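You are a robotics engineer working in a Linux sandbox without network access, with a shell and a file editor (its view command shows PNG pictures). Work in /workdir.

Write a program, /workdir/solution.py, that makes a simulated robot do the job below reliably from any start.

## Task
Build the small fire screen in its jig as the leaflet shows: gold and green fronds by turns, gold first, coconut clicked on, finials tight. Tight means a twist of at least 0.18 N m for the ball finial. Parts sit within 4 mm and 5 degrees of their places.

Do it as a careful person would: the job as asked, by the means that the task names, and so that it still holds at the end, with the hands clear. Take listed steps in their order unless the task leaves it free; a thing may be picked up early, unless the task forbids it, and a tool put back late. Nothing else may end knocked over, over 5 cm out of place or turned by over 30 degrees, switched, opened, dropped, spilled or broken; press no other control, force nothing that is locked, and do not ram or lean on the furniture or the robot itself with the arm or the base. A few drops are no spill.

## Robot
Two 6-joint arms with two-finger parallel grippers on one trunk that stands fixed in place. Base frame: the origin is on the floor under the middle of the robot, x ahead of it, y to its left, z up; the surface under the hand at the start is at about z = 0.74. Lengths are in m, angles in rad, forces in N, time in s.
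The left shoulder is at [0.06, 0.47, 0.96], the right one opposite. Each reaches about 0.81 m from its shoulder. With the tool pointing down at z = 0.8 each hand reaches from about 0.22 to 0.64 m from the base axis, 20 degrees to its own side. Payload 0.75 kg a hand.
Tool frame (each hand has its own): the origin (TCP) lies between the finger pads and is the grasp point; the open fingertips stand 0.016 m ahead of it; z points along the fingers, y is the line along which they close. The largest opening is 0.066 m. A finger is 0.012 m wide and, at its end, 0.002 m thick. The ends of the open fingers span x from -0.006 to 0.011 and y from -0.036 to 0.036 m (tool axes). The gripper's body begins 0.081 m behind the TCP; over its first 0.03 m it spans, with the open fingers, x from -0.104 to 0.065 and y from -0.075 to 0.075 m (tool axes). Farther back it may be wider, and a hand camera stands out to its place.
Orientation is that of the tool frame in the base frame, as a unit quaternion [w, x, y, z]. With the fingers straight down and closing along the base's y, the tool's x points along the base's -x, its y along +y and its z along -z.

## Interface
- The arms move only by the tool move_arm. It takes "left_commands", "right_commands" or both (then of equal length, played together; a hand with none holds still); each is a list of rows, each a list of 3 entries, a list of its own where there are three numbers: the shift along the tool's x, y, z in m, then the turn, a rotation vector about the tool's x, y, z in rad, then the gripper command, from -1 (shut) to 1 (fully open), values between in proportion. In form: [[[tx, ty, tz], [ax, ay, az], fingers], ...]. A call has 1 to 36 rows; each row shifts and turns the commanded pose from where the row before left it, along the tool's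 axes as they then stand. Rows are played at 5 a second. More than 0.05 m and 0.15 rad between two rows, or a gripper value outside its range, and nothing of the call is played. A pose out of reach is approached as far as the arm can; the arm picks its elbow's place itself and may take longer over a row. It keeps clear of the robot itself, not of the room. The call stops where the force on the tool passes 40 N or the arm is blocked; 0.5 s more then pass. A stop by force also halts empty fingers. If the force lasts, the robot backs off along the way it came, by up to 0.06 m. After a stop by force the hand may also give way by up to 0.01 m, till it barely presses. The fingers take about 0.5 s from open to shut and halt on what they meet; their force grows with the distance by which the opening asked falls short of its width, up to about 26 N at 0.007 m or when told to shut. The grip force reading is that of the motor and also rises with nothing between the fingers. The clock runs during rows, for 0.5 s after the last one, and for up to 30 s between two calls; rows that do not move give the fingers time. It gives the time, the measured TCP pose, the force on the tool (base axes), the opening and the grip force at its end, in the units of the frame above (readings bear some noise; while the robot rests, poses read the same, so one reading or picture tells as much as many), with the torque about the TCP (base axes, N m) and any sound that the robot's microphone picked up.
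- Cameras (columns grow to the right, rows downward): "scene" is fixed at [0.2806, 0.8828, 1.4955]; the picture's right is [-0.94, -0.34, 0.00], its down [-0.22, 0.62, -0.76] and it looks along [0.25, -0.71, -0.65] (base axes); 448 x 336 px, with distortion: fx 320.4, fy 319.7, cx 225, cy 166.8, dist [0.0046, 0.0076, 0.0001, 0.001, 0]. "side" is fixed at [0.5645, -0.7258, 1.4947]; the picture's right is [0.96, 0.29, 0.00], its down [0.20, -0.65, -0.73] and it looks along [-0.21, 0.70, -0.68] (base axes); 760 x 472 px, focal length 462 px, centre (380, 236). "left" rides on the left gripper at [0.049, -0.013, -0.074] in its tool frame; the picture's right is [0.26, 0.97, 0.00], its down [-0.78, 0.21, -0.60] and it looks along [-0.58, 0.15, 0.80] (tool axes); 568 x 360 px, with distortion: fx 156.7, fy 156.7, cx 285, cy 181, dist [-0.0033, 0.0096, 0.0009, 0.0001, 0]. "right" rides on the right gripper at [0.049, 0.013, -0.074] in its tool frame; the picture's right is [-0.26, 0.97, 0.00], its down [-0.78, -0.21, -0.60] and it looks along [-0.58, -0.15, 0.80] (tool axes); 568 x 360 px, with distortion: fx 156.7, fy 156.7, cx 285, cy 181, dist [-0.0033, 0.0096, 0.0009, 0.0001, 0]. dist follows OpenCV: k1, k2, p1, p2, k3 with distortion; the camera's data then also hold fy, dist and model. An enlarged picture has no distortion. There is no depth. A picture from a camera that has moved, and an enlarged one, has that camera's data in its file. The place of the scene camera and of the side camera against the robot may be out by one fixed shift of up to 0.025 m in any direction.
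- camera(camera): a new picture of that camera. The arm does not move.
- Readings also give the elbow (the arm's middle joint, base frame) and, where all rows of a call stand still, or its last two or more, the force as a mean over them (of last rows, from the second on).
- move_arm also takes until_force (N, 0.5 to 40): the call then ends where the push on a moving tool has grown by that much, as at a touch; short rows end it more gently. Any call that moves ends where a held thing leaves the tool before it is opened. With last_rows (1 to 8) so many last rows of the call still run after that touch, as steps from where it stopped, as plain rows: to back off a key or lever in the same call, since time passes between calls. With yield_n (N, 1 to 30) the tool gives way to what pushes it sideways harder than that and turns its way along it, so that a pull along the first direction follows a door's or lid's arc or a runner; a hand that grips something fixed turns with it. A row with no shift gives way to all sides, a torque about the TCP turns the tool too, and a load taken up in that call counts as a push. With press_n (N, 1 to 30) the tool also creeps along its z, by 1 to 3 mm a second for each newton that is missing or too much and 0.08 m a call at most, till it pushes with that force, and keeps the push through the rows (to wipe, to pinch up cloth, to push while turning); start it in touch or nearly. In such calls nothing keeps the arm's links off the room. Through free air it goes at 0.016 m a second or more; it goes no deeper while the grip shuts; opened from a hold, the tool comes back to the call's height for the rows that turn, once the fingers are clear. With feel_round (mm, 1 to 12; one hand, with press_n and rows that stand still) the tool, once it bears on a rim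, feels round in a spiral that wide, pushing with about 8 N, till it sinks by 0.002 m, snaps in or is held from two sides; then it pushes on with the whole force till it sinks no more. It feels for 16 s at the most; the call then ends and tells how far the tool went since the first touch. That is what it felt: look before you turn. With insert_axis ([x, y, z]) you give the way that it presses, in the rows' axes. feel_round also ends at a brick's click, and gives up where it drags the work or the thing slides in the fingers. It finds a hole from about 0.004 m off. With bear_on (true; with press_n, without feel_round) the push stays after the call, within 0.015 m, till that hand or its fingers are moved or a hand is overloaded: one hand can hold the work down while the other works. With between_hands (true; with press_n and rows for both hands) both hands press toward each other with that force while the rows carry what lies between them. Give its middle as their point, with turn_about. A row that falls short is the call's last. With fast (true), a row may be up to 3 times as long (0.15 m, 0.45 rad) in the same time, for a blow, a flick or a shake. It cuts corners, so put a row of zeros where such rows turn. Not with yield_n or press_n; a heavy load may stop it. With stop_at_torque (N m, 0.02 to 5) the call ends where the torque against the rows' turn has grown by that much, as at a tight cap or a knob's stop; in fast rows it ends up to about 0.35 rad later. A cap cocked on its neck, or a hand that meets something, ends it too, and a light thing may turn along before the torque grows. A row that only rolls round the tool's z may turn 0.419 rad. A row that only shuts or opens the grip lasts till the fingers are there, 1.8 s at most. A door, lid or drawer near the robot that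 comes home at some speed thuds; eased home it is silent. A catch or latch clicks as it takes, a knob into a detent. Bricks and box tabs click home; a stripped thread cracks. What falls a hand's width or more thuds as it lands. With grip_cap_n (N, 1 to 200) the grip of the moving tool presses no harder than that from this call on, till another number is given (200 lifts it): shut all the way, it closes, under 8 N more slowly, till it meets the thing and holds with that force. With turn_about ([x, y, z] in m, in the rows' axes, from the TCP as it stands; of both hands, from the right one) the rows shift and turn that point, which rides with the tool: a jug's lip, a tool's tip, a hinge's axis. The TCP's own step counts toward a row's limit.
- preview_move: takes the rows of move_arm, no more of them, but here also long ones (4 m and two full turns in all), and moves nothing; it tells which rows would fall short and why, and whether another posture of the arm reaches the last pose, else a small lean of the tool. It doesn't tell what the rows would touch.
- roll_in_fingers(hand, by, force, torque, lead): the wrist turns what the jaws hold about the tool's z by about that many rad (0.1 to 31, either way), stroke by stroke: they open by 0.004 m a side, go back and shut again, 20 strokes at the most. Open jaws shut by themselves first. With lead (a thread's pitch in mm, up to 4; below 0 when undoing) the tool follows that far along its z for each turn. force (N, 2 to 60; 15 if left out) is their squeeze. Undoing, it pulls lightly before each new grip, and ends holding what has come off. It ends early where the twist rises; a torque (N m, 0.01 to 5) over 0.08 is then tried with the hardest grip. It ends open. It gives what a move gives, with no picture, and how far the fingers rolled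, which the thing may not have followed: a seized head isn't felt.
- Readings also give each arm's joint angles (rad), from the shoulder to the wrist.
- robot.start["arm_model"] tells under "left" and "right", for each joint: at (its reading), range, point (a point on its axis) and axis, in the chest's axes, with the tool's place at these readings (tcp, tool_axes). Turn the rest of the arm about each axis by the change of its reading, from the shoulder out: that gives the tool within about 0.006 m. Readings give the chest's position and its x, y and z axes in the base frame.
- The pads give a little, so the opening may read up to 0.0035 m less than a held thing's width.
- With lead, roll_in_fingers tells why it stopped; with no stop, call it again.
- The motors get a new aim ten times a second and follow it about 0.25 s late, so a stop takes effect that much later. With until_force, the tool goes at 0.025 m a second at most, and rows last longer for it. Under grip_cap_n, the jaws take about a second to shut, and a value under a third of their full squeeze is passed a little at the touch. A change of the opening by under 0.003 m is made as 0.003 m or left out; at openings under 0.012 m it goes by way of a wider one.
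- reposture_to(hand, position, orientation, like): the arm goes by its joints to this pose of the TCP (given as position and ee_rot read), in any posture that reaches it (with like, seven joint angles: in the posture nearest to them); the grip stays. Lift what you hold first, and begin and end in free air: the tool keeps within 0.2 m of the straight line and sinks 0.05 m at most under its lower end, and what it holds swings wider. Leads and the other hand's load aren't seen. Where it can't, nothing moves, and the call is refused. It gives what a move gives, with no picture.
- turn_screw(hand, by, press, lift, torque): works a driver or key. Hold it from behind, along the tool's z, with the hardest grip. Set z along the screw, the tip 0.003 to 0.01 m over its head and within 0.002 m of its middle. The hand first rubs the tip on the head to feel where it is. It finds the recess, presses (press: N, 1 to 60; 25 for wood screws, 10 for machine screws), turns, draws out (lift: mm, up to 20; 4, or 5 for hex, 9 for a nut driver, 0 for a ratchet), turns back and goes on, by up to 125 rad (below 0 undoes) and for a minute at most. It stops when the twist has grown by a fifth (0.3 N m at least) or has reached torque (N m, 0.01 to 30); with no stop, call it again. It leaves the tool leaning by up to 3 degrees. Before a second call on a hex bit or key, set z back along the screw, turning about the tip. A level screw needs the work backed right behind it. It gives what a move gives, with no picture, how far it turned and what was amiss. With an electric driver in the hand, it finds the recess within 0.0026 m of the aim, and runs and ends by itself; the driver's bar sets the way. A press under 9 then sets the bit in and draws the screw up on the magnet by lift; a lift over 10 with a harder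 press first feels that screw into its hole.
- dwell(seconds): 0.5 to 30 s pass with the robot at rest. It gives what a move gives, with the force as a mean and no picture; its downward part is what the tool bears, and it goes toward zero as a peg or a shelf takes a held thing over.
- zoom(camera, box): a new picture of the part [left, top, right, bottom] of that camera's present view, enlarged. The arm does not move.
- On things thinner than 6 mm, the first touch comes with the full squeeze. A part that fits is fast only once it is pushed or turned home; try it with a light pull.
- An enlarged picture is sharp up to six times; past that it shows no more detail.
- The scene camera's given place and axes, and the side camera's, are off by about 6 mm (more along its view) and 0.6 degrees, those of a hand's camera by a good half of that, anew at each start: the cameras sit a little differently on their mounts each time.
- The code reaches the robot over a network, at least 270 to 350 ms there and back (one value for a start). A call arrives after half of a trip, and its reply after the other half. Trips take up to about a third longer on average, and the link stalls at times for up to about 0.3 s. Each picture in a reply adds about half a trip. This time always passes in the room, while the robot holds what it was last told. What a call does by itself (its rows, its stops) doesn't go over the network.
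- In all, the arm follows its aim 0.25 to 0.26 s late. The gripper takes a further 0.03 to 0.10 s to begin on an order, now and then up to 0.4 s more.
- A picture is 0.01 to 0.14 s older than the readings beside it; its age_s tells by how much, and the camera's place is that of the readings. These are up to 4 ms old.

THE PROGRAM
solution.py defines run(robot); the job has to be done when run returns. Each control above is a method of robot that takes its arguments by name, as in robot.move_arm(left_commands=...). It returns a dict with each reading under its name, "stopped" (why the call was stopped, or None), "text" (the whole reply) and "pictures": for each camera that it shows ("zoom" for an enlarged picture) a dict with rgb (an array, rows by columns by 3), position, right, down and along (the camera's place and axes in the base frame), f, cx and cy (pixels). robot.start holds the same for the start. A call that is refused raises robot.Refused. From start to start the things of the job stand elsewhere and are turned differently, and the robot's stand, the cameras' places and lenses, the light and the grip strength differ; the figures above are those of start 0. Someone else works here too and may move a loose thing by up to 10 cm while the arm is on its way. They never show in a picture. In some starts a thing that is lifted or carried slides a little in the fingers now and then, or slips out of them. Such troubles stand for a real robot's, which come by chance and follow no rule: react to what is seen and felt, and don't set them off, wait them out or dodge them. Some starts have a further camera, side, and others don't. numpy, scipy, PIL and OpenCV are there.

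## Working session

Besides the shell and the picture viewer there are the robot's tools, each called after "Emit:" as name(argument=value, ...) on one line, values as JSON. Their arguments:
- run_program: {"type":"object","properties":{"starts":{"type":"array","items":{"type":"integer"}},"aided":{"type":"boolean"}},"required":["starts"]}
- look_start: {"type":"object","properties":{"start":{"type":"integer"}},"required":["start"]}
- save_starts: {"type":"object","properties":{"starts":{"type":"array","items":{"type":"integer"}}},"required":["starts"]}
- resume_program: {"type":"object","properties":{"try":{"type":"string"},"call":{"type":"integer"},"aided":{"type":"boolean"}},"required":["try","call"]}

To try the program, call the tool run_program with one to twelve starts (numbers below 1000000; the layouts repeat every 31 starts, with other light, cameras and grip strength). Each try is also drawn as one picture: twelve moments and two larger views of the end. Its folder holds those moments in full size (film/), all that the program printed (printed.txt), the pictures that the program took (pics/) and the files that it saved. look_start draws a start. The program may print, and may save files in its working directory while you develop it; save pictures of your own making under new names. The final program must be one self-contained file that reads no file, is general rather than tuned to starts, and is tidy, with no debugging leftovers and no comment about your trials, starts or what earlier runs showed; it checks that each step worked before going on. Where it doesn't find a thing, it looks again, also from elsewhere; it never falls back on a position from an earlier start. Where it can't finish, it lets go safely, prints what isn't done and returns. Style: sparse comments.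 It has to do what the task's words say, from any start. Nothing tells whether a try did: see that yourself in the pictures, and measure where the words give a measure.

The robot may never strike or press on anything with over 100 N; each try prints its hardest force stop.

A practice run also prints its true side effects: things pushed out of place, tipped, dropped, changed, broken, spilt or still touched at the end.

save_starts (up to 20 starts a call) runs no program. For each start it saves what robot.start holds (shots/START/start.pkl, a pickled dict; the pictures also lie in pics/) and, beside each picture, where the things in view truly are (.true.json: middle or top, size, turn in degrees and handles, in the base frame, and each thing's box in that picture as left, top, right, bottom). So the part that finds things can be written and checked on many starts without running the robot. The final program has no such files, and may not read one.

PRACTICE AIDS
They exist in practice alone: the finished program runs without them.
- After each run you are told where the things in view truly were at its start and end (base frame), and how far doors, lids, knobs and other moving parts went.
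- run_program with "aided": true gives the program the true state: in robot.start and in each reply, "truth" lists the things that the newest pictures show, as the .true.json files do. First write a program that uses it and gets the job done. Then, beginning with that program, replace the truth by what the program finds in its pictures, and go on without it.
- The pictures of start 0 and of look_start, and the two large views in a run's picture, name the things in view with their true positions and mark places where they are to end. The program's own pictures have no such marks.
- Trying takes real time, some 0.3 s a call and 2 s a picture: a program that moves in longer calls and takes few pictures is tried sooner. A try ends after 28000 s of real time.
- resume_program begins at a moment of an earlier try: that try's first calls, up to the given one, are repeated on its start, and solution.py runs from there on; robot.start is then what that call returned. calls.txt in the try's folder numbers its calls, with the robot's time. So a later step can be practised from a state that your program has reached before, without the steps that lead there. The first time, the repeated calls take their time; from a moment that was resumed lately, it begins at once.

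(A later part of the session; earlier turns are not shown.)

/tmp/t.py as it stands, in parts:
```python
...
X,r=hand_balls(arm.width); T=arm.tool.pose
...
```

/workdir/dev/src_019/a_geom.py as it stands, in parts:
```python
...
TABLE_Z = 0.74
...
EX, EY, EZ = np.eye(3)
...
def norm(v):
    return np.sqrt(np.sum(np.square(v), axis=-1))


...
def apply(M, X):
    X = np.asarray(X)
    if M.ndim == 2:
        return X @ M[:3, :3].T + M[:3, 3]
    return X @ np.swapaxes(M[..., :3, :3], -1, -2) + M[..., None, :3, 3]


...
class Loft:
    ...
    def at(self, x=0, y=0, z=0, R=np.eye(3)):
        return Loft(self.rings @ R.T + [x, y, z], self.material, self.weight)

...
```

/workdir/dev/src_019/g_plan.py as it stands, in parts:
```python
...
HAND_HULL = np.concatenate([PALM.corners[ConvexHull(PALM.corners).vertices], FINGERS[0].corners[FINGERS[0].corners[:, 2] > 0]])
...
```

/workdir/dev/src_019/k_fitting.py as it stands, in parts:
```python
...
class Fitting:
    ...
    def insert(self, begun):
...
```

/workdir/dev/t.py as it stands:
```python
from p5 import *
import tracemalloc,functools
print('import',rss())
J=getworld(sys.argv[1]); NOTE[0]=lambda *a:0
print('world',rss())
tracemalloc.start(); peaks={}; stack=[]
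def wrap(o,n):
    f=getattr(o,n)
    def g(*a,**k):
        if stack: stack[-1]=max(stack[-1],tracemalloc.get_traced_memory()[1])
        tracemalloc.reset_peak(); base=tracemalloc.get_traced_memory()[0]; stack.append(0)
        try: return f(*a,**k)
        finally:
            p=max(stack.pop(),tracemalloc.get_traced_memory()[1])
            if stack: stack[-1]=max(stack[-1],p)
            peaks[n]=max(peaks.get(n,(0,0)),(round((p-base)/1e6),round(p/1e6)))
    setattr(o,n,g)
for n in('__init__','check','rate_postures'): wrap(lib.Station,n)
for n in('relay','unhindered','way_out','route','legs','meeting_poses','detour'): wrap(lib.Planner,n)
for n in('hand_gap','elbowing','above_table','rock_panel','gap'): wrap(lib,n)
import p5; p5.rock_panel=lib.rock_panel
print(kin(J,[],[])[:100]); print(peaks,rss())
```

```bash
cd /workdir && python - <<'E'
import sys; sys.path.insert(0,'/workdir/dev'); from ed import sub
sub('a_geom','from functools import cached_property','from functools import cached_property, reduce',
('        near = np.flatnonzero((np.abs(X - self.middle)','        return out\n\n\nclass Cover'),
'''        inside = np.flatnonzero((np.abs(X - self.middle) - self.half).max(1) < limit)
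        for near in np.array_split(inside, len(inside) // 8000 + 1):
            Y = X[near]
            d2 = np.sum(Y * Y, 1)[:, None] - 2 * Y @ self.centre.T + np.sum(self.centre ** 2, 1)
            i, c = np.nonzero(d2 < (self.radius + limit[near, None]) ** 2)
            boxed = norm(np.maximum(np.maximum(self.low[c] - Y[i], Y[i] - self.high[c]), 0))
            keep = boxed < limit[near[i]]
            i, c, boxed = i[keep], c[keep], boxed[keep]
            d = ((self.planes[c, :, :3] @ Y[i, :, None])[..., 0] - self.planes[c, :, 3]).max(1)
            np.minimum.at(out, near[i], np.where(boxed > 0, np.maximum(d, boxed), d))
''')
sub('g_plan',"    return np.all([(G[:, :3] @ (*X, 1)) @ poses[:, 2, :3].T + poses[:, 2, 3] > TABLE_Z for X in HAND_HULL], 0)",
"    return reduce(np.logical_and, ((G[:, :3] @ (*X, 1)) @ poses[:, 2, :3].T > TABLE_Z - poses[:, 2, 3] for X in HAND_HULL))",
("    axis, girth = np.outer([0.005","    cost = 6 / np.maximum(room"),
'''    balls = [[(apply(grips.pose, z * EZ[None])[:, 0], girth) for z, girth in ((0.005, 0.007), (-0.04, 0.024), (-0.09, 0.04))]
             for grips in (givers, takers)]
    room = reduce(np.minimum, (cdist(X, Y) / (r + s) for (X, r), (Y, s) in itertools.product(*balls)))
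''')
E
sed -n 261,280p src/a_geom.py; grep -n "def elbowing" -A9 src/g_plan.py; cd dev; python t.py 32 & python t.py 41; wait
```

```text
    def distance(self, X, limit):
        """Roughly the signed distance of points from the solid, capped at limit."""
        limit = np.broadcast_to(limit, len(X))
        out = np.array(limit, float)
        inside = np.flatnonzero((np.abs(X - self.middle) - self.half).max(1) < limit)
        for near in np.array_split(inside, len(inside) // 8000 + 1):
            Y = X[near]
            d2 = np.sum(Y * Y, 1)[:, None] - 2 * Y @ self.centre.T + np.sum(self.centre ** 2, 1)
            i, c = np.nonzero(d2 < (self.radius + limit[near, None]) ** 2)
            boxed = norm(np.maximum(np.maximum(self.low[c] - Y[i], Y[i] - self.high[c]), 0))
            keep = boxed < limit[near[i]]
            i, c, boxed = i[keep], c[keep], boxed[keep]
            d = ((self.planes[c, :, :3] @ Y[i, :, None])[..., 0] - self.planes[c, :, 3]).max(1)
            np.minimum.at(out, near[i], np.where(boxed > 0, np.maximum(d, boxed), d))
        return out


class Cover:
    """A few balls that cover a shape and stand out by at most excess(centre), each with the surface points in it."""

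84:def elbowing(givers, takers):
85-    """A rough cost of how close the two hands come, for each pair of grips."""
86-    balls = [[(apply(grips.pose, z * EZ[None])[:, 0], girth) for z, girth in ((0.005, 0.007), (-0.04, 0.024), (-0.09, 0.04))]
87-             for grips in (givers, takers)]
88-    room = reduce(np.minimum, (cdist(X, Y) / (r + s) for (X, r), (Y, s) in itertools.product(*balls)))
89-    cost = 6 / np.maximum(room, 1) ** 3 + 12 * np.exp(-cdist(givers.point, takers.point) / 0.02)
90-    return np.where((room > 1) & (givers.arm[:, None] != takers.arm), cost, np.inf)
91-
92-
93-def soft_least(costs):
import 125.352
world 128.088
tr:L_R(9s) argo:!no grip brings arching gold !L>RkLkR(23s) rigo:L>RkL(12s) upgo:L>RkL(11s) plra:4.9 
{'gap': (44, 98), 'way_out': (33, 41), 'above_table': (28, 130), 'rate_postures': (14, 79), '__init__': (115, 156), 'unhindered': (56, 75), 'meeting_poses': (42, 52), 'hand_gap': (56, 98), 'check': (33, 76), 'elbowing': (64, 166), 'relay': (64, 166), 'legs': (131, 156), 'route': (49, 66), 'detour': (115, 156), 'rock_panel': (59, 98)} 227.016
import 125.524
world 127.96
cl:L_(18s) fo:R_R>LkR(10s) argr:R>LkR(12s) rigo:L>RkL(14s) upgr:R>LkR(12s) plra:2.7 ('l', [0.38, -0.
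{'gap': (40, 92), 'way_out': (33, 50), 'above_table': (28, 126), 'rate_postures': (16, 68), '__init__': (115, 163), 'hand_gap': (50, 92), 'check': (41, 101), 'unhindered': (57, 62), 'meeting_poses': (42, 53), 'elbowing': (64, 160), 'relay': (64, 160), 'detour': (115, 163), 'legs': (131, 163), 'route': (49, 67), 'rock_panel': (54, 92)} 204.4
```

Emit:
run_program(starts=[176,177,178,179,180,181,182,183,184,185,186,187])

```text
start 176: the program ran to its end; ended at 2741 s after 1409 calls; force stops 4, the hardest at 43 N; side effects: none; picture: runs/019_start176/film.png
truly, at the start (base frame, m): socketed copper rail middle [0.425, 0.126, 0.796], turned -87.0 degrees; plain copper rail middle [0.356, 0.123, 0.782], turned -87.0 degrees; arched foot middle [0.443, -0.38, 0.796], turned -178.0 degrees; copper upright middle [0.572, -0.305, 0.875], turned -88.0 degrees; arched foot middle [0.659, -0.442, 0.787], turned -115.0 degrees; copper upright middle [0.624, -0.358, 0.875], turned -88.0 degrees; brass mesh panel middle [0.516, 0.572, 0.859], turned 6.0 degrees; palm trunk middle [0.62, 0.202, 0.76], turned -58.0 degrees; drooping gold frond middle [0.652, 0.369, 0.813], turned -90.0 degrees; arching gold frond middle [0.587, 0.393, 0.799], turned -90.0 degrees; rising gold frond middle [0.516, 0.398, 0.794], turned -90.0 degrees; upright gold frond middle [0.451, 0.38, 0.816], turned -90.0 degrees; drooping green frond middle [0.648, -0.149, 0.813], turned -90.0 degrees; arching green frond middle [0.583, -0.173, 0.799], turned -90.0 degrees; rising green frond middle [0.512, -0.177, 0.794], turned -90.0 degrees; upright green frond middle [0.447, -0.159, 0.816], turned -90.0 degrees
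truly, at the end (base frame, m): socketed copper rail middle [0.564, 0.11, 0.814], turned -90.0 degrees; plain copper rail middle [0.584, 0.11, 1.026], turned -90.0 degrees; arched foot middle [0.585, 0.27, 0.797], turned -90.0 degrees; copper upright middle [0.585, 0.27, 0.936], turned 73.0 degrees; arched foot middle [0.585, -0.05, 0.797], turned -90.0 degrees; copper upright middle [0.585, -0.05, 0.936], turned -35.0 degrees; brass mesh panel middle [0.585, 0.111, 0.917], turned -90.0 degrees; palm trunk middle [0.543, 0.038, 0.894], turned -90.0 degrees; drooping gold frond middle [0.54, 0.079, 0.885], turned -89.0 degrees; arching gold frond middle [0.544, 0.103, 0.922], turned -89.0 degrees; rising gold frond middle [0.538, 0.105, 0.968], turned -87.0 degrees; upright gold frond middle [0.544, 0.087, 1.005], turned -91.0 degrees; drooping green frond middle [0.541, 0.027, 0.893], turned -90.0 degrees; arching green frond middle [0.543, 0.005, 0.931], turned -91.0 degrees; rising green frond middle [0.54, 0.003, 0.978], turned -91.0 degrees; upright green frond middle [0.545, 0.019, 1.012], turned -90.0 degrees
the upright gold frond has moved
the left arm cannot follow a straight line
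the finial is not screwed down tight
the finial is not where it was expected
no grip brings the finial to its place
a move was stopped: stopped in row 18 (left hand): the force on the tool passed its limit at 40 N (the readings are from after the stop); the commanded pose is now the measured one
a move was stopped: stopped in row 3 (left hand): the force on the tool passed its limit at 43 N (the readings are from after the stop); the commanded pose is now the measured one
the finial does not go in
a move was stopped: stopped in row 3 (left hand): the force on the tool passed its limit at 40 N (the readings are from after the stop); the commanded pose is now the measured one
a move was stopped: stopped in row 4 (left hand): the force on the tool passed its limit at 40 N (the readings are from after the stop); the commanded pose is now the measured one
the finial is not where it was expected
Not done: finial, finial

start 177: the program ran to its end; ended at 667 s after 323 calls; force stops 0; side effects: none; picture: runs/019_start177/film.png
truly, at the start (base frame, m): socketed copper rail middle [0.389, 0.06, 0.796], turned -90.0 degrees; plain copper rail middle [0.32, 0.06, 0.782], turned -90.0 degrees; arched foot middle [0.511, -0.479, 0.787], turned 104.0 degrees; copper upright middle [0.57, -0.348, 0.875], turned -88.0 degrees; arched foot middle [0.371, -0.472, 0.796], turned 150.0 degrees; copper upright middle [0.622, -0.401, 0.875], turned -88.0 degrees; brass mesh panel middle [0.458, 0.503, 0.859], turned 3.0 degrees; palm trunk middle [0.339, 0.401, 0.769], turned -47.0 degrees; drooping gold frond middle [0.604, 0.327, 0.813], turned -87.0 degrees; arching gold frond middle [0.538, 0.348, 0.799], turned -87.0 degrees; rising gold frond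 middle [0.467, 0.348, 0.794], turned -87.0 degrees; upright gold frond middle [0.403, 0.327, 0.816], turned -87.0 degrees; drooping green frond middle [0.603, -0.2, 0.813], turned -89.0 degrees; arching green frond middle [0.538, -0.225, 0.799], turned -89.0 degrees; rising green frond middle [0.467, -0.23, 0.794], turned -89.0 degrees; upright green frond middle [0.402, -0.212, 0.816], turned -89.0 degrees
truly, at the end (base frame, m): socketed copper rail middle [0.513, 0.06, 0.814], turned -90.0 degrees; plain copper rail middle [0.32, 0.06, 0.782], turned -90.0 degrees; arched foot middle [0.535, -0.1, 0.797], turned 90.0 degrees; copper upright middle [0.57, -0.348, 0.875], turned -88.0 degrees; arched foot middle [0.535, 0.22, 0.797], turned 90.0 degrees; copper upright middle [0.622, -0.401, 0.875], turned -88.0 degrees; brass mesh panel middle [0.458, 0.503, 0.859], turned 3.0 degrees; palm trunk middle [0.491, -0.013, 0.894], turned -90.0 degrees; drooping gold frond middle [0.489, 0.026, 0.883], turned -90.0 degrees; arching gold frond middle [0.539, 0.347, 0.799], turned -87.0 degrees; rising gold frond middle [0.468, 0.348, 0.794], turned -87.0 degrees; upright gold frond middle [0.405, 0.326, 0.816], turned -87.0 degrees; drooping green frond middle [0.543, -0.175, 0.769], turned -18.0 degrees; arching green frond middle [0.5, -0.212, 0.799], turned -81.0 degrees; rising green frond middle [0.43, -0.227, 0.794], turned -81.0 degrees; upright green frond middle [0.364, -0.219, 0.816], turned -81.0 degrees
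a move was stopped: the drooping green frond slipped out
no grip brings the drooping green frond to its place
a move was stopped: the drooping green frond slipped out
no grip brings the drooping green frond to its place
the fingers missed the drooping green frond
the hand is blocked at the drooping green frond
no grip brings the drooping green frond to its place
no grip brings the drooping green frond to its place
no grip brings the drooping green frond to its place
no grip brings the drooping green frond to its place
no grip brings the drooping green frond to its place
no grip brings the drooping green frond to its place
no grip brings the drooping green frond to its place
no grip brings the drooping green frond to its place
no grip brings the drooping green frond to its place
no grip brings the drooping green frond to its place
no grip brings the drooping green frond to its place
Not done: drooping green frond, arching gold frond, arching green frond, rising gold frond, rising green frond, upright gold frond, upright green frond, coconut, upright, upright, panel, plain rail, finial, finial

start 178: the simulator could not run this start; take another

start 179: the program ran to its end; ended at 2325 s after 1061 calls; force stops 0; side effects: none; picture: runs/019_start179/film.png
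truly, at the start (base frame, m): socketed copper rail middle [0.366, 0.158, 0.796], turned -89.0 degrees; plain copper rail middle [0.298, 0.157, 0.782], turned -89.0 degrees; arched foot middle [0.344, -0.405, 0.787], turned -120.0 degrees; copper upright middle [0.523, -0.305, 0.875], turned -96.0 degrees; arched foot middle [0.677, -0.182, 0.787], turned -22.0 degrees; copper upright middle [0.567, -0.365, 0.875], turned -96.0 degrees; brass mesh panel middle [0.471, 0.646, 0.859], turned -18.0 degrees; palm trunk middle [0.392, 0.413, 0.768], turned 26.0 degrees; drooping gold frond middle [0.614, 0.44, 0.813], turned -85.0 degrees; arching gold frond middle [0.548, 0.459, 0.799], turned -85.0 degrees; rising gold frond middle [0.476, 0.456, 0.794], turned -85.0 degrees; upright gold frond middle [0.414, 0.433, 0.816], turned -85.0 degrees; drooping green frond middle [0.589, -0.127, 0.813], turned -93.0 degrees; arching green frond middle [0.523, -0.147, 0.799], turned -93.0 degrees; rising green frond middle [0.452, -0.146, 0.794], turned -93.0 degrees; upright green frond middle [0.389, -0.124, 0.816], turned -94.0 degrees
truly, at the end (base frame, m): socketed copper rail middle [0.514, 0.16, 0.814], turned -90.0 degrees; plain copper rail middle [0.535, 0.16, 1.026], turned 90.0 degrees; arched foot middle [0.535, 0.32, 0.797], turned -90.0 degrees; copper upright middle [0.535, 0.0, 0.935], turned -157.0 degrees; arched foot middle [0.535, 0.0, 0.797], turned 90.0 degrees; copper upright middle [0.535, 0.32, 0.936], turned -63.0 degrees; brass mesh panel middle [0.535, 0.16, 0.917], turned -90.0 degrees; palm trunk middle [0.493, 0.087, 0.894], turned -90.0 degrees; drooping gold frond middle [0.49, 0.129, 0.885], turned -90.0 degrees; arching gold frond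 middle [0.494, 0.152, 0.922], turned -90.0 degrees; rising gold frond middle [0.491, 0.155, 0.968], turned -90.0 degrees; upright gold frond middle [0.495, 0.137, 1.005], turned -93.0 degrees; drooping green frond middle [0.49, 0.077, 0.893], turned -90.0 degrees; arching green frond middle [0.494, 0.055, 0.931], turned -90.0 degrees; rising green frond middle [0.49, 0.053, 0.978], turned -91.0 degrees; upright green frond middle [0.495, 0.069, 1.012], turned -90.0 degrees
The fire screen is built.

start 180: the program ran to its end; ended at 792 s after 403 calls; force stops 0; side effects: none; picture: runs/019_start180/film.png
truly, at the start (base frame, m): socketed copper rail middle [0.439, 0.11, 0.796], turned -90.0 degrees; plain copper rail middle [0.37, 0.11, 0.782], turned -90.0 degrees; arched foot middle [0.547, -0.452, 0.787], turned -56.0 degrees; copper upright middle [0.58, -0.315, 0.875], turned -90.0 degrees; arched foot middle [0.351, -0.448, 0.755], turned 58.0 degrees; copper upright middle [0.63, -0.37, 0.875], turned -90.0 degrees; brass mesh panel middle [0.576, 0.591, 0.859], turned 2.0 degrees; palm trunk middle [0.546, 0.314, 0.75], turned 111.0 degrees; drooping gold frond middle [0.648, 0.37, 0.813], turned -90.0 degrees; arching gold frond middle [0.583, 0.394, 0.799], turned -90.0 degrees; rising gold frond middle [0.703, 0.281, 0.742], turned 152.0 degrees; upright gold frond middle [0.447, 0.379, 0.816], turned -90.0 degrees; drooping green frond middle [0.635, -0.16, 0.813], turned -96.0 degrees; arching green frond middle [0.568, -0.178, 0.799], turned -96.0 degrees; rising green frond middle [0.497, -0.174, 0.794], turned -96.0 degrees; upright green frond middle [0.434, -0.15, 0.816], turned -96.0 degrees
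truly, at the end (base frame, m): socketed copper rail middle [0.564, 0.11, 0.814], turned -90.0 degrees; plain copper rail middle [0.37, 0.11, 0.782], turned -90.0 degrees; arched foot middle [0.585, 0.27, 0.797], turned 90.0 degrees; copper upright middle [0.58, -0.315, 0.875], turned -90.0 degrees; arched foot middle [0.585, -0.05, 0.797], turned -90.0 degrees; copper upright middle [0.63, -0.37, 0.875], turned -90.0 degrees; brass mesh panel middle [0.576, 0.591, 0.859], turned 2.0 degrees; palm trunk middle [0.541, 0.037, 0.894], turned -90.0 degrees; drooping gold frond middle [0.539, 0.079, 0.885], turned -90.0 degrees; arching gold frond middle [0.542, 0.101, 0.919], turned -90.0 degrees; rising gold frond middle [0.736, 0.238, 0.742], turned 93.0 degrees; upright gold frond middle [0.448, 0.38, 0.816], turned -90.0 degrees; drooping green frond middle [0.539, 0.027, 0.893], turned -90.0 degrees; arching green frond middle [0.541, 0.006, 0.929], turned -90.0 degrees; rising green frond middle [0.496, -0.175, 0.794], turned -96.0 degrees; upright green frond middle [0.434, -0.15, 0.816], turned -96.0 degrees
no grip brings the rising gold frond to its place
no grip brings the rising gold frond to its place
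no grip brings the rising gold frond to its place
a move was stopped: the rising gold frond slipped out
no grip brings the rising gold frond to its place
no grip brings the rising gold frond to its place
no grip brings the rising gold frond to its place
no grip brings the rising gold frond to its place
no grip brings the rising gold frond to its place
no grip brings the rising gold frond to its place
no grip brings the rising gold frond to its place
no grip brings the rising gold frond to its place
no grip brings the rising gold frond to its place
no grip brings the rising gold frond to its place
no grip brings the rising gold frond to its place
no grip brings the rising gold frond to its place
no grip brings the rising gold frond to its place
no grip brings the rising gold frond to its place
Not done: rising gold frond, rising green frond, upright gold frond, upright green frond, coconut, upright, upright, panel, plain rail, finial, finial

start 181: the program ran to its end; ended at 2362 s after 1027 calls; force stops 1, the hardest at 40 N; side effects: none; picture: runs/019_start181/film.png
truly, at the start (base frame, m): socketed copper rail middle [0.379, 0.016, 0.796], turned -88.0 degrees; plain copper rail middle [0.31, 0.014, 0.782], turned -88.0 degrees; arched foot middle [0.501, -0.37, 0.761], turned -162.0 degrees; copper upright middle [0.566, -0.442, 0.875], turned -98.0 degrees; arched foot middle [0.492, -0.515, 0.796], turned 108.0 degrees; copper upright middle [0.607, -0.502, 0.875], turned -97.0 degrees; brass mesh panel middle [0.481, 0.491, 0.859], turned 19.0 degrees; palm trunk middle [0.566, 0.169, 0.76], turned 71.0 degrees; drooping gold frond middle [0.598, 0.269, 0.813], turned -90.0 degrees; arching gold frond middle [0.533,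 0.293, 0.799], turned -90.0 degrees; rising gold frond middle [0.462, 0.297, 0.794], turned -90.0 degrees; upright gold frond middle [0.397, 0.279, 0.816], turned -90.0 degrees; drooping green frond middle [0.678, -0.252, 0.813], turned -93.0 degrees; arching green frond middle [0.612, -0.273, 0.799], turned -93.0 degrees; rising green frond middle [0.54, -0.273, 0.794], turned -93.0 degrees; upright green frond middle [0.477, -0.252, 0.816], turned -93.0 degrees
truly, at the end (base frame, m): socketed copper rail middle [0.514, 0.01, 0.814], turned -90.0 degrees; plain copper rail middle [0.535, 0.01, 1.026], turned -90.0 degrees; arched foot middle [0.535, -0.15, 0.797], turned 90.0 degrees; copper upright middle [0.535, -0.15, 0.936], turned 17.0 degrees; arched foot middle [0.535, 0.17, 0.797], turned -90.0 degrees; copper upright middle [0.535, 0.17, 0.936], turned -62.0 degrees; brass mesh panel middle [0.535, 0.01, 0.917], turned -90.0 degrees; palm trunk middle [0.493, -0.063, 0.894], turned -90.0 degrees; drooping gold frond middle [0.49, -0.021, 0.885], turned -90.0 degrees; arching gold frond middle [0.494, 0.002, 0.922], turned -90.0 degrees; rising gold frond middle [0.491, 0.005, 0.968], turned -90.0 degrees; upright gold frond middle [0.496, -0.013, 1.005], turned -94.0 degrees; drooping green frond middle [0.49, -0.073, 0.893], turned -90.0 degrees; arching green frond middle [0.494, -0.095, 0.931], turned -90.0 degrees; rising green frond middle [0.489, -0.097, 0.978], turned -92.0 degrees; upright green frond middle [0.495, -0.081, 1.012], turned -90.0 degrees
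a move was stopped: stopped in row 2 (right hand): the force on the tool passed its limit at 40 N (the readings are from after the stop); the commanded pose is now the measured one
the foot has moved
the finial is not where it was expected
The fire screen is built.

start 182: the program ran to its end; ended at 2352 s after 1063 calls; force stops 0; side effects: none; picture: runs/019_start182/film.png
truly, at the start (base frame, m): socketed copper rail middle [0.378, 0.115, 0.796], turned -89.0 degrees; plain copper rail middle [0.309, 0.114, 0.782], turned -89.0 degrees; arched foot middle [0.381, -0.442, 0.796], turned 113.0 degrees; copper upright middle [0.557, -0.365, 0.875], turned -96.0 degrees; arched foot middle [0.509, -0.468, 0.796], turned 0.0 degrees; copper upright middle [0.601, -0.425, 0.875], turned -96.0 degrees; brass mesh panel middle [0.475, 0.6, 0.859], turned 2.0 degrees; palm trunk middle [0.616, 0.172, 0.76], turned 96.0 degrees; drooping gold frond middle [0.576, 0.377, 0.813], turned -92.0 degrees; arching gold frond middle [0.512, 0.403, 0.799], turned -92.0 degrees; rising gold frond middle [0.441, 0.41, 0.794], turned -92.0 degrees; upright gold frond middle [0.376, 0.394, 0.816], turned -92.0 degrees; drooping green frond middle [0.656, -0.148, 0.813], turned -85.0 degrees; arching green frond middle [0.594, -0.178, 0.799], turned -85.0 degrees; rising green frond middle [0.523, -0.188, 0.794], turned -85.0 degrees; upright green frond middle [0.457, -0.175, 0.816], turned -85.0 degrees
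truly, at the end (base frame, m): socketed copper rail middle [0.514, 0.11, 0.814], turned -90.0 degrees; plain copper rail middle [0.534, 0.11, 1.026], turned 90.0 degrees; arched foot middle [0.535, -0.05, 0.797], turned -90.0 degrees; copper upright middle [0.535, 0.27, 0.935], turned 100.0 degrees; arched foot middle [0.535, 0.27, 0.797], turned 90.0 degrees; copper upright middle [0.535, -0.05, 0.935], turned -100.0 degrees; brass mesh panel middle [0.535, 0.111, 0.917], turned -90.0 degrees; palm trunk middle [0.493, 0.038, 0.894], turned -90.0 degrees; drooping gold frond middle [0.491, 0.079, 0.885], turned -90.0 degrees; arching gold frond middle [0.494, 0.103, 0.922], turned -90.0 degrees; rising gold frond middle [0.491, 0.106, 0.969], turned -90.0 degrees; upright gold frond middle [0.495, 0.087, 1.005], turned -92.0 degrees; drooping green frond middle [0.49, 0.028, 0.893], turned -90.0 degrees; arching green frond middle [0.494, 0.005, 0.931], turned -90.0 degrees; rising green frond middle [0.49, 0.003, 0.978], turned -92.0 degrees; upright green frond middle [0.495, 0.019, 1.012], turned -90.0 degrees
the left arm cannot follow a straight line
the fingers missed the rising green frond
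the rising green frond is not where it was expected
The fire screen is built.

start 183: the program ran to its end; ended at 2465 s after 1261 calls; force stops 0; side effects: none; picture: runs/019_start183/film.png
truly, at the start (base frame, m): socketed copper rail middle [0.423, 0.128, 0.796], turned -89.0 degrees; plain copper rail middle [0.354, 0.127, 0.782], turned -89.0 degrees; arched foot middle [0.48, -0.431, 0.787], turned 112.0 degrees; copper upright middle [0.664, -0.328, 0.875], turned -99.0 degrees; arched foot middle [0.617, -0.375, 0.796], turned 171.0 degrees; copper upright middle [0.705, -0.39, 0.875], turned -99.0 degrees; brass mesh panel middle [0.573, 0.6, 0.859], turned -3.0 degrees; palm trunk middle [0.583, 0.231, 0.76], turned -150.0 degrees; drooping gold frond middle [0.648, 0.369, 0.813], turned -90.0 degrees; arching gold frond middle [0.583, 0.393, 0.799], turned -90.0 degrees; rising gold frond middle [0.512, 0.397, 0.794], turned -90.0 degrees; upright gold frond middle [0.447, 0.379, 0.816], turned -90.0 degrees; drooping green frond middle [0.648, -0.149, 0.813], turned -90.0 degrees; arching green frond middle [0.583, -0.173, 0.799], turned -90.0 degrees; rising green frond middle [0.512, -0.177, 0.794], turned -90.0 degrees; upright green frond middle [0.447, -0.159, 0.816], turned -90.0 degrees
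truly, at the end (base frame, m): socketed copper rail middle [0.563, 0.11, 0.814], turned -90.0 degrees; plain copper rail middle [0.584, 0.11, 1.026], turned -90.0 degrees; arched foot middle [0.585, 0.27, 0.797], turned -90.0 degrees; copper upright middle [0.584, 0.27, 0.936], turned -60.0 degrees; arched foot middle [0.585, -0.05, 0.797], turned -90.0 degrees; copper upright middle [0.584, -0.05, 0.936], turned -53.0 degrees; brass mesh panel middle [0.585, 0.11, 0.917], turned -90.0 degrees; palm trunk middle [0.542, 0.038, 0.894], turned -90.0 degrees; drooping gold frond middle [0.54, 0.079, 0.885], turned -90.0 degrees; arching gold frond middle [0.543, 0.103, 0.922], turned -90.0 degrees; rising gold frond middle [0.54, 0.106, 0.968], turned -90.0 degrees; upright gold frond middle [0.545, 0.087, 1.005], turned -93.0 degrees; drooping green frond middle [0.54, 0.028, 0.893], turned -90.0 degrees; arching green frond middle [0.543, 0.005, 0.931], turned -90.0 degrees; rising green frond middle [0.539, 0.003, 0.978], turned -92.0 degrees; upright green frond middle [0.544, 0.019, 1.012], turned -90.0 degrees
a move was stopped: the trunk slipped out
the trunk does not sit in its place
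the trunk sticks to the socketed rail
the trunk has moved
the rising gold frond has moved
the hand is blocked at the coconut
Not done: finial

start 184: the simulator could not run this start; take another

start 185: the program ran to its end; ended at 3599 s after 1576 calls; force stops 0; side effects: none; picture: runs/019_start185/film.png
truly, at the start (base frame, m): socketed copper rail middle [0.37, 0.12, 0.796], turned -92.0 degrees; plain copper rail middle [0.301, 0.122, 0.782], turned -92.0 degrees; arched foot middle [0.368, -0.391, 0.796], turned 107.0 degrees; copper upright middle [0.551, -0.334, 0.875], turned -96.0 degrees; arched foot middle [0.431, -0.462, 0.787], turned -99.0 degrees; copper upright middle [0.596, -0.393, 0.875], turned -96.0 degrees; brass mesh panel middle [0.543, 0.601, 0.859], turned -11.0 degrees; palm trunk middle [0.557, 0.259, 0.761], turned -165.0 degrees; drooping gold frond middle [0.598, 0.369, 0.813], turned -90.0 degrees; arching gold frond middle [0.533, 0.393, 0.799], turned -90.0 degrees; rising gold frond middle [0.462, 0.397, 0.794], turned -90.0 degrees; upright gold frond middle [0.397, 0.379, 0.816], turned -90.0 degrees; drooping green frond middle [0.681, -0.156, 0.813], turned -90.0 degrees; arching green frond middle [0.616, -0.179, 0.799], turned -90.0 degrees; rising green frond middle [0.545, -0.182, 0.794], turned -90.0 degrees; upright green frond middle [0.481, -0.163, 0.816], turned -91.0 degrees
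truly, at the end (base frame, m): socketed copper rail middle [0.513, 0.11, 0.814], turned -90.0 degrees; plain copper rail middle [0.534, 0.11, 1.026], turned 90.0 degrees; arched foot middle [0.535, -0.05, 0.797], turned -90.0 degrees; copper upright middle [0.534, -0.05, 0.936], turned -163.0 degrees; arched foot middle [0.535, 0.27, 0.797], turned 90.0 degrees; copper upright middle [0.534, 0.27, 0.936], turned -104.0 degrees; brass mesh panel middle [0.534, 0.111, 0.917], turned -90.0 degrees; palm trunk middle [0.492, 0.037, 0.894], turned -90.0 degrees; drooping gold frond middle [0.49, 0.079, 0.885], turned -90.0 degrees; arching gold frond middle [0.493, 0.102, 0.922], turned -90.0 degrees; rising gold frond middle [0.491, 0.105, 0.968], turned -91.0 degrees; upright gold frond middle [0.495, 0.087, 1.005], turned -94.0 degrees; drooping green frond middle [0.49, 0.027, 0.893], turned -90.0 degrees; arching green frond middle [0.493, 0.004, 0.931], turned -91.0 degrees; rising green frond middle [0.488, 0.003, 0.978], turned -93.0 degrees; upright green frond middle [0.494, 0.019, 1.012], turned -90.0 degrees
the rising green frond has moved
the rising green frond has moved
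the finial is not screwed down tight
The fire screen is built.

start 186: the simulator could not run this start; take another

start 187: the program ran to its end; ended at 2532 s after 1064 calls; force stops 0; side effects: none; picture: runs/019_start187/film.png
truly, at the start (base frame, m): socketed copper rail middle [0.422, 0.014, 0.796], turned -93.0 degrees; plain copper rail middle [0.354, 0.017, 0.782], turned -93.0 degrees; arched foot middle [0.497, -0.526, 0.804], turned 176.0 degrees; copper upright middle [0.59, -0.447, 0.875], turned -97.0 degrees; arched foot middle [0.449, -0.561, 0.796], turned 175.0 degrees; copper upright middle [0.633, -0.508, 0.875], turned -97.0 degrees; brass mesh panel middle [0.524, 0.436, 0.859], turned 2.0 degrees; palm trunk middle [0.584, 0.509, 0.76], turned 166.0 degrees; drooping gold frond middle [0.648, 0.269, 0.813], turned -90.0 degrees; arching gold frond middle [0.583, 0.293, 0.799], turned -90.0 degrees; rising gold frond middle [0.512, 0.297, 0.794], turned -90.0 degrees; upright gold frond middle [0.447, 0.279, 0.816], turned -90.0 degrees; drooping green frond middle [0.637, -0.253, 0.813], turned -89.0 degrees; arching green frond middle [0.572, -0.277, 0.799], turned -90.0 degrees; rising green frond middle [0.501, -0.282, 0.794], turned -89.0 degrees; upright green frond middle [0.437, -0.264, 0.816], turned -90.0 degrees
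truly, at the end (base frame, m): socketed copper rail middle [0.563, 0.01, 0.814], turned -90.0 degrees; plain copper rail middle [0.584, 0.01, 1.026], turned -90.0 degrees; arched foot middle [0.585, -0.15, 0.797], turned -90.0 degrees; copper upright middle [0.585, 0.17, 0.936], turned -17.0 degrees; arched foot middle [0.585, 0.17, 0.797], turned -90.0 degrees; copper upright middle [0.584, -0.15, 0.935], turned -98.0 degrees; brass mesh panel middle [0.585, 0.011, 0.917], turned -90.0 degrees; palm trunk middle [0.543, -0.062, 0.894], turned -90.0 degrees; drooping gold frond middle [0.54, -0.021, 0.885], turned -90.0 degrees; arching gold frond middle [0.543, 0.003, 0.922], turned -90.0 degrees; rising gold frond middle [0.541, 0.006, 0.968], turned -90.0 degrees; upright gold frond middle [0.544, -0.013, 1.005], turned -91.0 degrees; drooping green frond middle [0.54, -0.073, 0.893], turned -90.0 degrees; arching green frond middle [0.543, -0.095, 0.931], turned -90.0 degrees; rising green frond middle [0.54, -0.097, 0.978], turned -91.0 degrees; upright green frond middle [0.545, -0.081, 1.012], turned -90.0 degrees
no grip brings the arching gold frond to its place
no grip brings the arching gold frond to its place
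no grip brings the arching gold frond to its place
The fire screen is built.
```

```bash
cd /workdir; ls runs | grep 019; for s in 176 177 179 180 181 182 183 185 187; do grep -a "MB" runs/019_start$s/log.txt | tail -1; done; grep -an "=====" runs/019_start183/log.txt | tail -22 | cut -c1-100; tail -40 runs/019_start183/log.txt | cut -c1-200
```

```text
019_start176
019_start177
019_start178
019_start179
019_start180
019_start181
019_start182
019_start183
019_start184
019_start185
019_start186
019_start187
[1408 2736s c215] --  call 1408 MB 393 436
[322 632s c329] --  call 322 MB 410 447
[1061 2325s c151] ===== finial call 1061 MB 230 426
[403 791s c213] --  call 403 MB 433 470
[1027 2362s c186] ===== finial call 1027 MB 188 303
[1063 2352s c180] ===== finial call 1063 MB 230 452
[1260 2461s c215] --  call 1260 MB 293 422
[1576 3599s c174] ===== finial call 1576 MB 231 417
[1064 2532s c193] ===== finial call 1064 MB 233 298
32:[83 72s c85] ===== survey call 83 MB 409 422
95:[156 232s c97] ===== foot call 156 MB 344 422
123:[186 296s c99] ===== foot call 186 MB 260 422
163:[217 354s c101] ===== socketed rail call 217 MB 261 422
243:[299 532s c111] ===== trunk call 299 MB 261 422
272:[329 582s c114] ===== drooping gold frond call 329 MB 261 422
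303:[360 642s c116] ===== drooping green frond call 360 MB 261 422
332:[390 696s c118] ===== arching gold frond call 390 MB 261 422
384:[446 860s c136] ===== arching green frond call 446 MB 292 422
441:[501 992s c152] ===== rising gold frond call 501 MB 292 422
472:[532 1050s c156] ===== rising green frond call 532 MB 292 422
503:[563 1103s c160] ===== upright gold frond call 563 MB 292 422
540:[604 1184s c165] ===== upright green frond call 604 MB 292 422
575:[646 1263s c167] ===== coconut call 646 MB 292 422
610:[686 1357s c172] ===== upright call 686 MB 292 422
642:[719 1419s c174] ===== upright call 719 MB 292 422
689:[757 1494s c182] ===== panel call 757 MB 292 422
753:[810 1578s c189] ===== plain rail call 810 MB 292 422
863:[946 1970s c193] ===== finial call 946 MB 293 422
[1212 2388s c212]   glide 0.0 [-0.6  0.5 -0.2]mm [0.2 0.  0. ]deg [-0.6  0.5  1. ] [-0.08  0.03 -0.01] 
[1213 2390s c212] grip finial 24.1 26.6
[1214 2392s c212]   glide 0 [-1.1 -0.5 -0.3]mm [-0.2  0.1 -0.3]deg [-0.3  0.2 -3.4] [ 0.07 -0.05 -0.02] 
[1216 2392s c212] look finial ['right', 'scene'] [-0.   0.1  0.9]mm [ 0.5 -0.6 -1.3]deg finial:0.90/906 green rac:1.00/176 f:0.88/635 f:0.98/604
[1217 2397s c213] travel right 2 9 [1.5 1.1 0.4]mm [-0.2 -0.1 -0.1]deg [ 0.05  0.52  1.85  0.03  1.24 -0.01]
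[1219 2397s c213] look finial ['right', 'scene'] [-0.6 -0.6  0.3]mm [-0.2  1.5 -0. ]deg finial:0.89/787 f:0.87/509 f:0.98/587
[1220 2401s c213]   glide 0.0 [1.5 0.2 2.1]mm [ 0.1 -0.2 -0.2]deg [-0.8  1.2  7.6] [0.   0.1  0.01] 
[1222 2405s c213]   glide 0.0 [-1.8  0.9 -0.8]mm [0.  0.2 0.1]deg [-0.5  0.2 -2.5] [-0.02 -0.07  0.02] 
[1224 2405s c213] look finial ['right', 'left'] [-0.2  0.6 -0.8]mm [ 0.9  0.8 -0.4]deg finial:0.99/731 foot rack:0.96/694 green rac:1.00/188 f:0.92/408 f:0.93/328
[1225 2408s c213] --  call 1225 MB 293 422
[1225 2408s c213] plan finial [  inf   inf 66.11] ['lay down right at [0, 0, 28] tilt 26>26 lee 0.65 0.65 q4 1.2 1.2', 'keep right at [0, 0, 28] tilt 26>26 lee 0.65 0.65 q4 1.2 1.2']
[1226 2411s c213] travel right 2 3 [-1.7 -0.1  0. ]mm [0.1 0.2 0.1]deg [ 0.04  0.52  1.77  0.04  1.31 -0.01]
[1228 2411s c214] look finial ['right', 'left'] [ 0.1 -0.2  0. ]mm [-0.4 -0.1 -0.1]deg finial:0.99/737 foot rack:0.93/688 green rac:1.00/192 f:0.94/408 f:0.92/312
[1229 2414s c214]   glide 0.0 [ 1.3 -1.2  0.8]mm [-0.  -0.5  0.2]deg [0.1 0.3 1.3] [-0.03  0.09  0.02] 
[1230 2416s c214]   glide 0.0 [-0.1 -0.2  0.2]mm [-0.2 -0.1 -0.1]deg [-2.  -0.1  1.6] [-0.03 -0.07  0.02] 
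[1231 2418s c214] grip finial 24.5 26.6
[1232 2420s c214]   glide 0 [0.1 0.1 0.1]mm [0.2 0.1 0.1]deg [ 0.6  0.4 -3.7] [-0.03 -0.05 -0.04] 
[1234 2420s c214] look finial ['right', 'scene'] [ 0.9 -0.8  1.1]mm [-1.3 -0.5 -0.4]deg finial:0.90/789 f:0.86/520 f:0.97/579
[1235 2423s c214] travel right 2 3 [-1.1 -0.3 -1.2]mm [-0.2  0.3  0.2]deg [0.11 0.52 1.85 0.08 1.23 0.04]
[1237 2423s c214] look finial ['right', 'scene'] [ 0.  -0.3 -0.1]mm [ 0.1 -0.1 -0. ]deg finial:0.90/774 f:0.86/512 f:0.98/569
[1238 2427s c214]   glide 0.0 [ 0.3 -0.   2.1]mm [0.  0.1 0.1]deg [-3.7 -1.2  5.8] [-0.04  0.07  0.03] 
[1240 2431s c214]   glide 0.0 [-0.4 -0.5  0.3]mm [-0.2 -0.1  0.1]deg [ 0.2  1.1 -2.3] [-0.01 -0.07 -0.02] 
[1242 2431s c214] look finial ['right', 'scene'] [-0.2  0.2 -0.7]mm [-0.2 -0.3 -0.6]deg finial:1.00/899 foot rack:1.00/16 f:0.99/412 f:1.00/432
[1243 2434s c214] --  call 1243 MB 293 422
[1243 2434s c215] plan finial [  inf   inf 69.14] ['lay down right at [0, 0, 28] tilt 14>14 lee 0.70 0.68 q4 0.9 1.0', 'keep right at [0, 0, 28] tilt 14>14 lee 0.68 0.70 q4 1.0 0.9']
[1244 2437s c215] travel right 2 4 [1.8 0.  0.5]mm [ 0.1 -0.4 -0. ]deg [0.12 0.36 1.97 0.05 1.04 0.09]
[1246 2437s c215] look finial ['right', 'left'] [-0.7  0.7  0. ]mm [ 1.1  0.6 -0.2]deg finial:0.99/736 foot rack:0.93/738 green rac:1.00/224 f:0.94/376 f:1.00/248
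[1247 2441s c215]   glide 0.0 [0.9 0.5 1.4]mm [ 0.2 -0.2  0.1]deg [0.4 0.  1.6] [0.01 0.05 0.03] 
[1248 2443s c215] grip finial 25.0 26.6
[1249 2445s c215]   glide 0 [-1.6 -0.3  0. ]mm [-0.1  0.1 -0. ]deg [ 1.3 -0.1 -4.4] [ 0.05 -0.1  -0.04] 
[1251 2445s c215] look finial ['right', 'left'] [0.5 0.  0.7]mm [-0.4  0.5  0.3]deg finial:0.89/808 foot rack:0.96/679 green rac:1.00/188 f:0.87/587 f:0.95/410
[1252 2449s c215] travel right 2 7 [-2.8 -1.5  0. ]mm [-0.1  0.1  0. ]deg [0.46 0.47 1.86 0.05 1.04 0.01]
[1254 2449s c215] look finial ['right', 'scene'] [ 0.8  0.1 -0.5]mm [-0.  -0.3  0.8]deg finial:0.91/922 foot rack:0.99/580 f:0.83/529 f:0.95/556
[1255 2453s c215]   glide 0.0 [1.1 0.7 1.8]mm [ 0.2 -0.3 -0.2]deg [1.2 0.9 6.5] [-0.08  0.09  0.02] 
[1257 2457s c215]   glide 0.0 [ 0.2 -0.3  0.5]mm [-0.3  0.1  0.1]deg [-0.9 -0.4 -1.3] [ 0.04 -0.05  0.01] 
[1259 2457s c215] look finial ['right', 'left'] [-1.1  0.1 -0.5]mm [0.7 0.5 0.1]deg finial:0.99/755 foot rack:0.95/902 green rac:0.92/607 f:0.99/448 f:0.98/220
[1260 2461s c215] --  call 1260 MB 293 422
[1260 2461s c215] TROUBLE giving up on the finial
[1261 2464s c215] travel right 2 13 [-1.8 -0.7  0. ]mm [ 0.  -0.3 -0. ]deg [ 0.09 -0.96  2.33  0.56  1.2  -0.69]
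[1261 2464s c215] END ['finial']
```

```bash
cd /workdir && for s in 178 184 186; do ls runs/019_start$s | head -5; tail -3 runs/019_start$s/log.txt | cut -c1-160; ls -la --time-style=full-iso runs/019_start$s | sort -k7 | tail -1; done; dmesg 2>/dev/null | grep -i "killed process" | tail -5; for s in 176 177 179 180 181 182 183 185 187; do stat -c '%y' runs/019_start$s/log.txt; done; sed -n 863,900p runs/019_start183/log.txt | cut -c1-220
```

```text
calls.pkl
ck_72_68.8.pkl
log.txt
look_0075_1.jpg
look_0080_2.jpg
[81 99s c23] travel left 3 29 [ 0.2 -0.4 -1.4]mm [-0.2  0.  -0.4]deg [-0.04  0.87  1.14  0.07  0.91  0.37]
[83 99s c23] look trunk ['left', 'side'] [-0.6  1.4 -1.3]mm [-0.6  0.5  0. ]deg trunk:0.88/1498 panel rac:1.00/348 gold rack:1.00/635 f:0.86/228 f:0.84/232
[84 102s c30]   glide 0.0 [-1.3 -0.6  0.2]mm [ 0.2  0.  -0.1]deg [-2.1 -0.3  2.9] [-0.02  0.02 -0.07] 
-rw-r--r--   1 agent agent  97973 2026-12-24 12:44:43.711976674 +0000 calls.pkl
calls.pkl
ck_35_48.3.pkl
ck_39_72.6.pkl
log.txt
look_0038_1.jpg
[38 70s c30] TROUBLE the trunk has moved
[39 73s c30] --  call 39 MB 242 273
[39 73s c35] plan trunk [14.48   inf] ['hand over left at [0, 27, 80] tilt 35>73 lee 0.10 0.55 q4 0.3 0.8', 'fit right at [0, 1, 20] tilt 96>58 lee 0.64 0.45 q4
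-rw-r--r--   1 agent agent   4168 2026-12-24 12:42:36.043972007 +0000 log.txt
calls.pkl
log.txt
pics
printed.txt
solution.py
[27 24s c10] find finial [array([   0.98, 1036.  ])] [(2.8, [374, -185, 739]), (2.8, [374, -186, 739]), (2.8, [374, -184, 740]), (2.7, [377, -181, 739]), (2.5, 
[30 24s c11] find finial [array([  0.97, 984.  ])] [(2.6, [317, -123, 739]), (2.5, [320, -126, 777]), (2.4, [317, -124, 778]), (2.4, [319, -129, 778]), (2.4, [3
[33 24s c12] find coconut [array([  0.98, 724.  ])] [(2.2, [307, -189, 758]), (2.1, [309, -207, 753]), (2.1, [305, -186, 759]), (2.1, [306, -190, 758]), (2.1, [
-rw-r--r--   1 agent agent 70472 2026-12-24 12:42:35.815971999 +0000 calls.pkl
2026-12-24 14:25:58.904198717 +0000
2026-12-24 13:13:42.164040213 +0000
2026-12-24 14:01:23.322590891 +0000
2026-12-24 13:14:30.437661322 +0000
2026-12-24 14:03:13.662161084 +0000
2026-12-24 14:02:46.378714390 +0000
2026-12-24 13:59:10.392139927 +0000
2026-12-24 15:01:15.138725012 +0000
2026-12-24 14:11:51.380167741 +0000
[946 1970s c193] ===== finial call 946 MB 293 422
[946 1970s c194] plan finial [  inf   inf 18.49] ['lay down right at [0, 0, 28] tilt 3>3 lee 0.62 0.57 q4 0.8 0.9', 'keep right at [0, 0, 28] tilt 3>3 lee 0.57 0.62 q4 0.9 0.8']
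[947 1976s c194] travel left 2 19 [0.5 0.7 0.9]mm [-0.2 -0.2  0.2]deg [-0.15 -1.    2.34 -0.43  1.14  0.68]
[948 1980s c194] travel right 2 15 [1.3 0.4 1.8]mm [0.1 0.3 0.2]deg [0.67 0.45 1.78 0.06 0.93 0.76]
[950 1980s c194] look finial ['right', 'scene'] [-0.5  0.2 -0.4]mm [-0.2  1.1 -1. ]deg finial:0.97/963 green rac:0.95/416 foot rack:0.93/108 f:0.97/264 f:0.96/288
[951 1984s c194]   glide 0.0 [1.7 2.7 2.3]mm [ 0.4 -0.2  0.1]deg [0.6 1.2 1.4] [-0.05  0.01  0.02] 
[952 1986s c194]   glide 0.0 [2.4 1.8 0.7]mm [ 0.2 -0.4 -0. ]deg [0.8 0.3 1.2] [-0.07  0.06  0.  ] 
[953 1987s c194]   glide 0.0 [0.3 0.4 1.3]mm [0.  0.1 0. ]deg [ 2.9  2.8 -2.2] [-0.03 -0.01  0.02] 
[954 1988s c194] grip finial 25.2 26.6
[955 1991s c194]   glide 0 [-0.7 -1.6 -1.4]mm [-0.2  0.3  0.1]deg [-0.3  0.4 -4.1] [ 0.05 -0.07 -0.03] 
[957 1991s c194] look finial ['right', 'left'] [-0.  -0.2  1.1]mm [-0.2 -0.3 -1.9]deg finial:0.92/874 green rac:0.93/953 foot rack:0.90/577 f:0.89/582 f:0.93/424
[958 1996s c194] travel right 2 11 [-0.1 -1.4  0.4]mm [-0.4 -0.1  0.3]deg [ 0.84  0.6   1.6   0.05  0.99 -0.06]
[960 1996s c194] look finial ['right', 'scene'] [-0.1  0.2 -1.1]mm [-0.  -0.1 -1.5]deg finial:0.90/970 green rac:0.94/516 rail rack:1.00/337 f:0.80/501 f:0.94/548
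[961 2000s c194]   glide 0.0 [-0.4  0.2  1.5]mm [-0.   0.   0.2]deg [-1.7 -2.5  8.9] [-0.12  0.11  0.  ] 
[963 2004s c194]   glide 0.0 [-0.3 -0.4 -1.4]mm [-0.1 -0.1  0. ]deg [-0.6 -0.8 -2. ] [ 0.09 -0.04 -0.03] 
[965 2004s c195] look finial ['right', 'left'] [-0.9 -0.9 -0.6]mm [-0.5  0.5 -0.8]deg finial:0.97/1041 green rac:0.98/585 rail rack:0.88/1122 f:0.97/448 f:0.97/280
[966 2007s c195] --  call 966 MB 293 422
[966 2007s c195] plan finial [  inf   inf 21.42] ['lay down right at [0, 0, 28] tilt 10>10 lee 0.42 0.53 q4 0.6 0.7', 'keep right at [0, 0, 28] tilt 3>4 lee 0.50 0.57 q4 1.1 0.9']
[967 2010s c195] travel right 2 4 [ 0.4  1.3 -0. ]mm [ 0.3 -0.1 -0.1]deg [ 0.84  0.44  1.83  0.08  0.71 -0.04]
[969 2010s c195] look finial ['right', 'left'] [-0.2 -0.  -0.1]mm [-0.1 -0.3  2.1]deg finial:0.94/1039 green rac:0.96/570 rail rack:0.89/1130 f:0.97/456 f:0.94/268
[970 2014s c195]   glide 0.0 [-0.9 -0.3 -0.5]mm [ 0.1  0.2 -0.1]deg [-2.4 -3.4  1.3] [-0.06  0.06  0.03] 
[971 2015s c195] grip finial 24.0 26.6
[972 2017s c195]   glide 0 [-1.2 -0.6 -2.6]mm [-0.3  0.2 -0. ]deg [ 0.  -0.3 -4.1] [ 0.07 -0.03 -0.02] 
[974 2017s c196] look finial ['right', 'left'] [0.3 2.  1.5]mm [ 0.7 -0.5  4.2]deg finial:0.84/928 green rac:0.92/873 rail rack:0.91/1158 f:0.87/578 f:0.87/480
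[975 2022s c196] travel right 3 11 [-0.6 -1.4 -1.7]mm [-0.2  0.2 -0. ]deg [0.51 0.57 1.61 0.03 0.81 0.19]
[977 2022s c196] look finial ['right', 'scene'] [ 0.6 -1.5  0.2]mm [0.1 0.2 0.6]deg finial:0.89/881 green rac:0.80/873 foot rack:0.99/643 f:0.96/428 f:0.89/441
[978 2026s c196]   glide 0.0 [0.6 0.6 2.6]mm [ 0.2 -0.1  0.2]deg [-1.3 -0.6  6.2] [-0.05  0.07 -0.03] 
[980 2030s c196]   glide 0.0 [ 0.3  0.8 -0.7]mm [ 0.1 -0.2  0.2]deg [ 3.   1.6 -1.4] [ 0.02 -0.07 -0.01] 
[982 2030s c196] look finial ['right', 'left'] [-1.3  1.6 -1.1]mm [-0.5  1.4  2.4]deg finial:0.97/904 green rac:0.92/1649 foot rack:0.95/1606 f:0.98/428 f:1.00/188
[983 2034s c196] --  call 983 MB 293 422
[983 2034s c197] plan finial [  inf   inf 24.26] ['lay down right at [0, 0, 28] tilt 10>10 lee 0.56 0.57 q4 0.8 0.8', 'keep right at [0, 0, 28] tilt 10>10 lee 0.57 0.56 q4 0.8 0.8']
[984 2036s c197] travel right 2 4 [-0.9  0.3 -0.2]mm [ 0.   0.  -0.1]deg [0.5  0.51 1.63 0.06 0.84 0.04]
[986 2036s c197] look finial ['right', 'left'] [0.  0.1 0.2]mm [-0.4 -0.2  1.9]deg finial:0.99/910 green rac:0.93/1619 foot rack:0.92/1414 f:0.98/408 f:0.97/148
[987 2040s c197]   glide 0.0 [-0.3 -0.7  0.6]mm [ 0. -0.  0.]deg [-2.8 -1.6  0.6] [-0.04  0.02 -0.01] 
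[988 2042s c197] grip finial 24.5 26.6
[989 2044s c197]   glide 0 [-1.4 -0.5 -1.9]mm [-0.2  0.3  0.1]deg [ 0.8  0.4 -3.2] [ 0.06 -0.06 -0.01] 
[991 2044s c197] look finial ['right', 'scene'] [ 1.8 -0.6  0.4]mm [ 0.2 -0.7  1.9]deg finial:0.89/887 green rac:0.99/792 foot rack:1.00/484 f:0.95/423 f:0.90/476
[992 2048s c197] travel right 2 5 [-1.  -1.8 -0.8]mm [0.1 0.  0.1]deg [ 0.59  0.61  1.54 -0.01  0.84  0.35]
```

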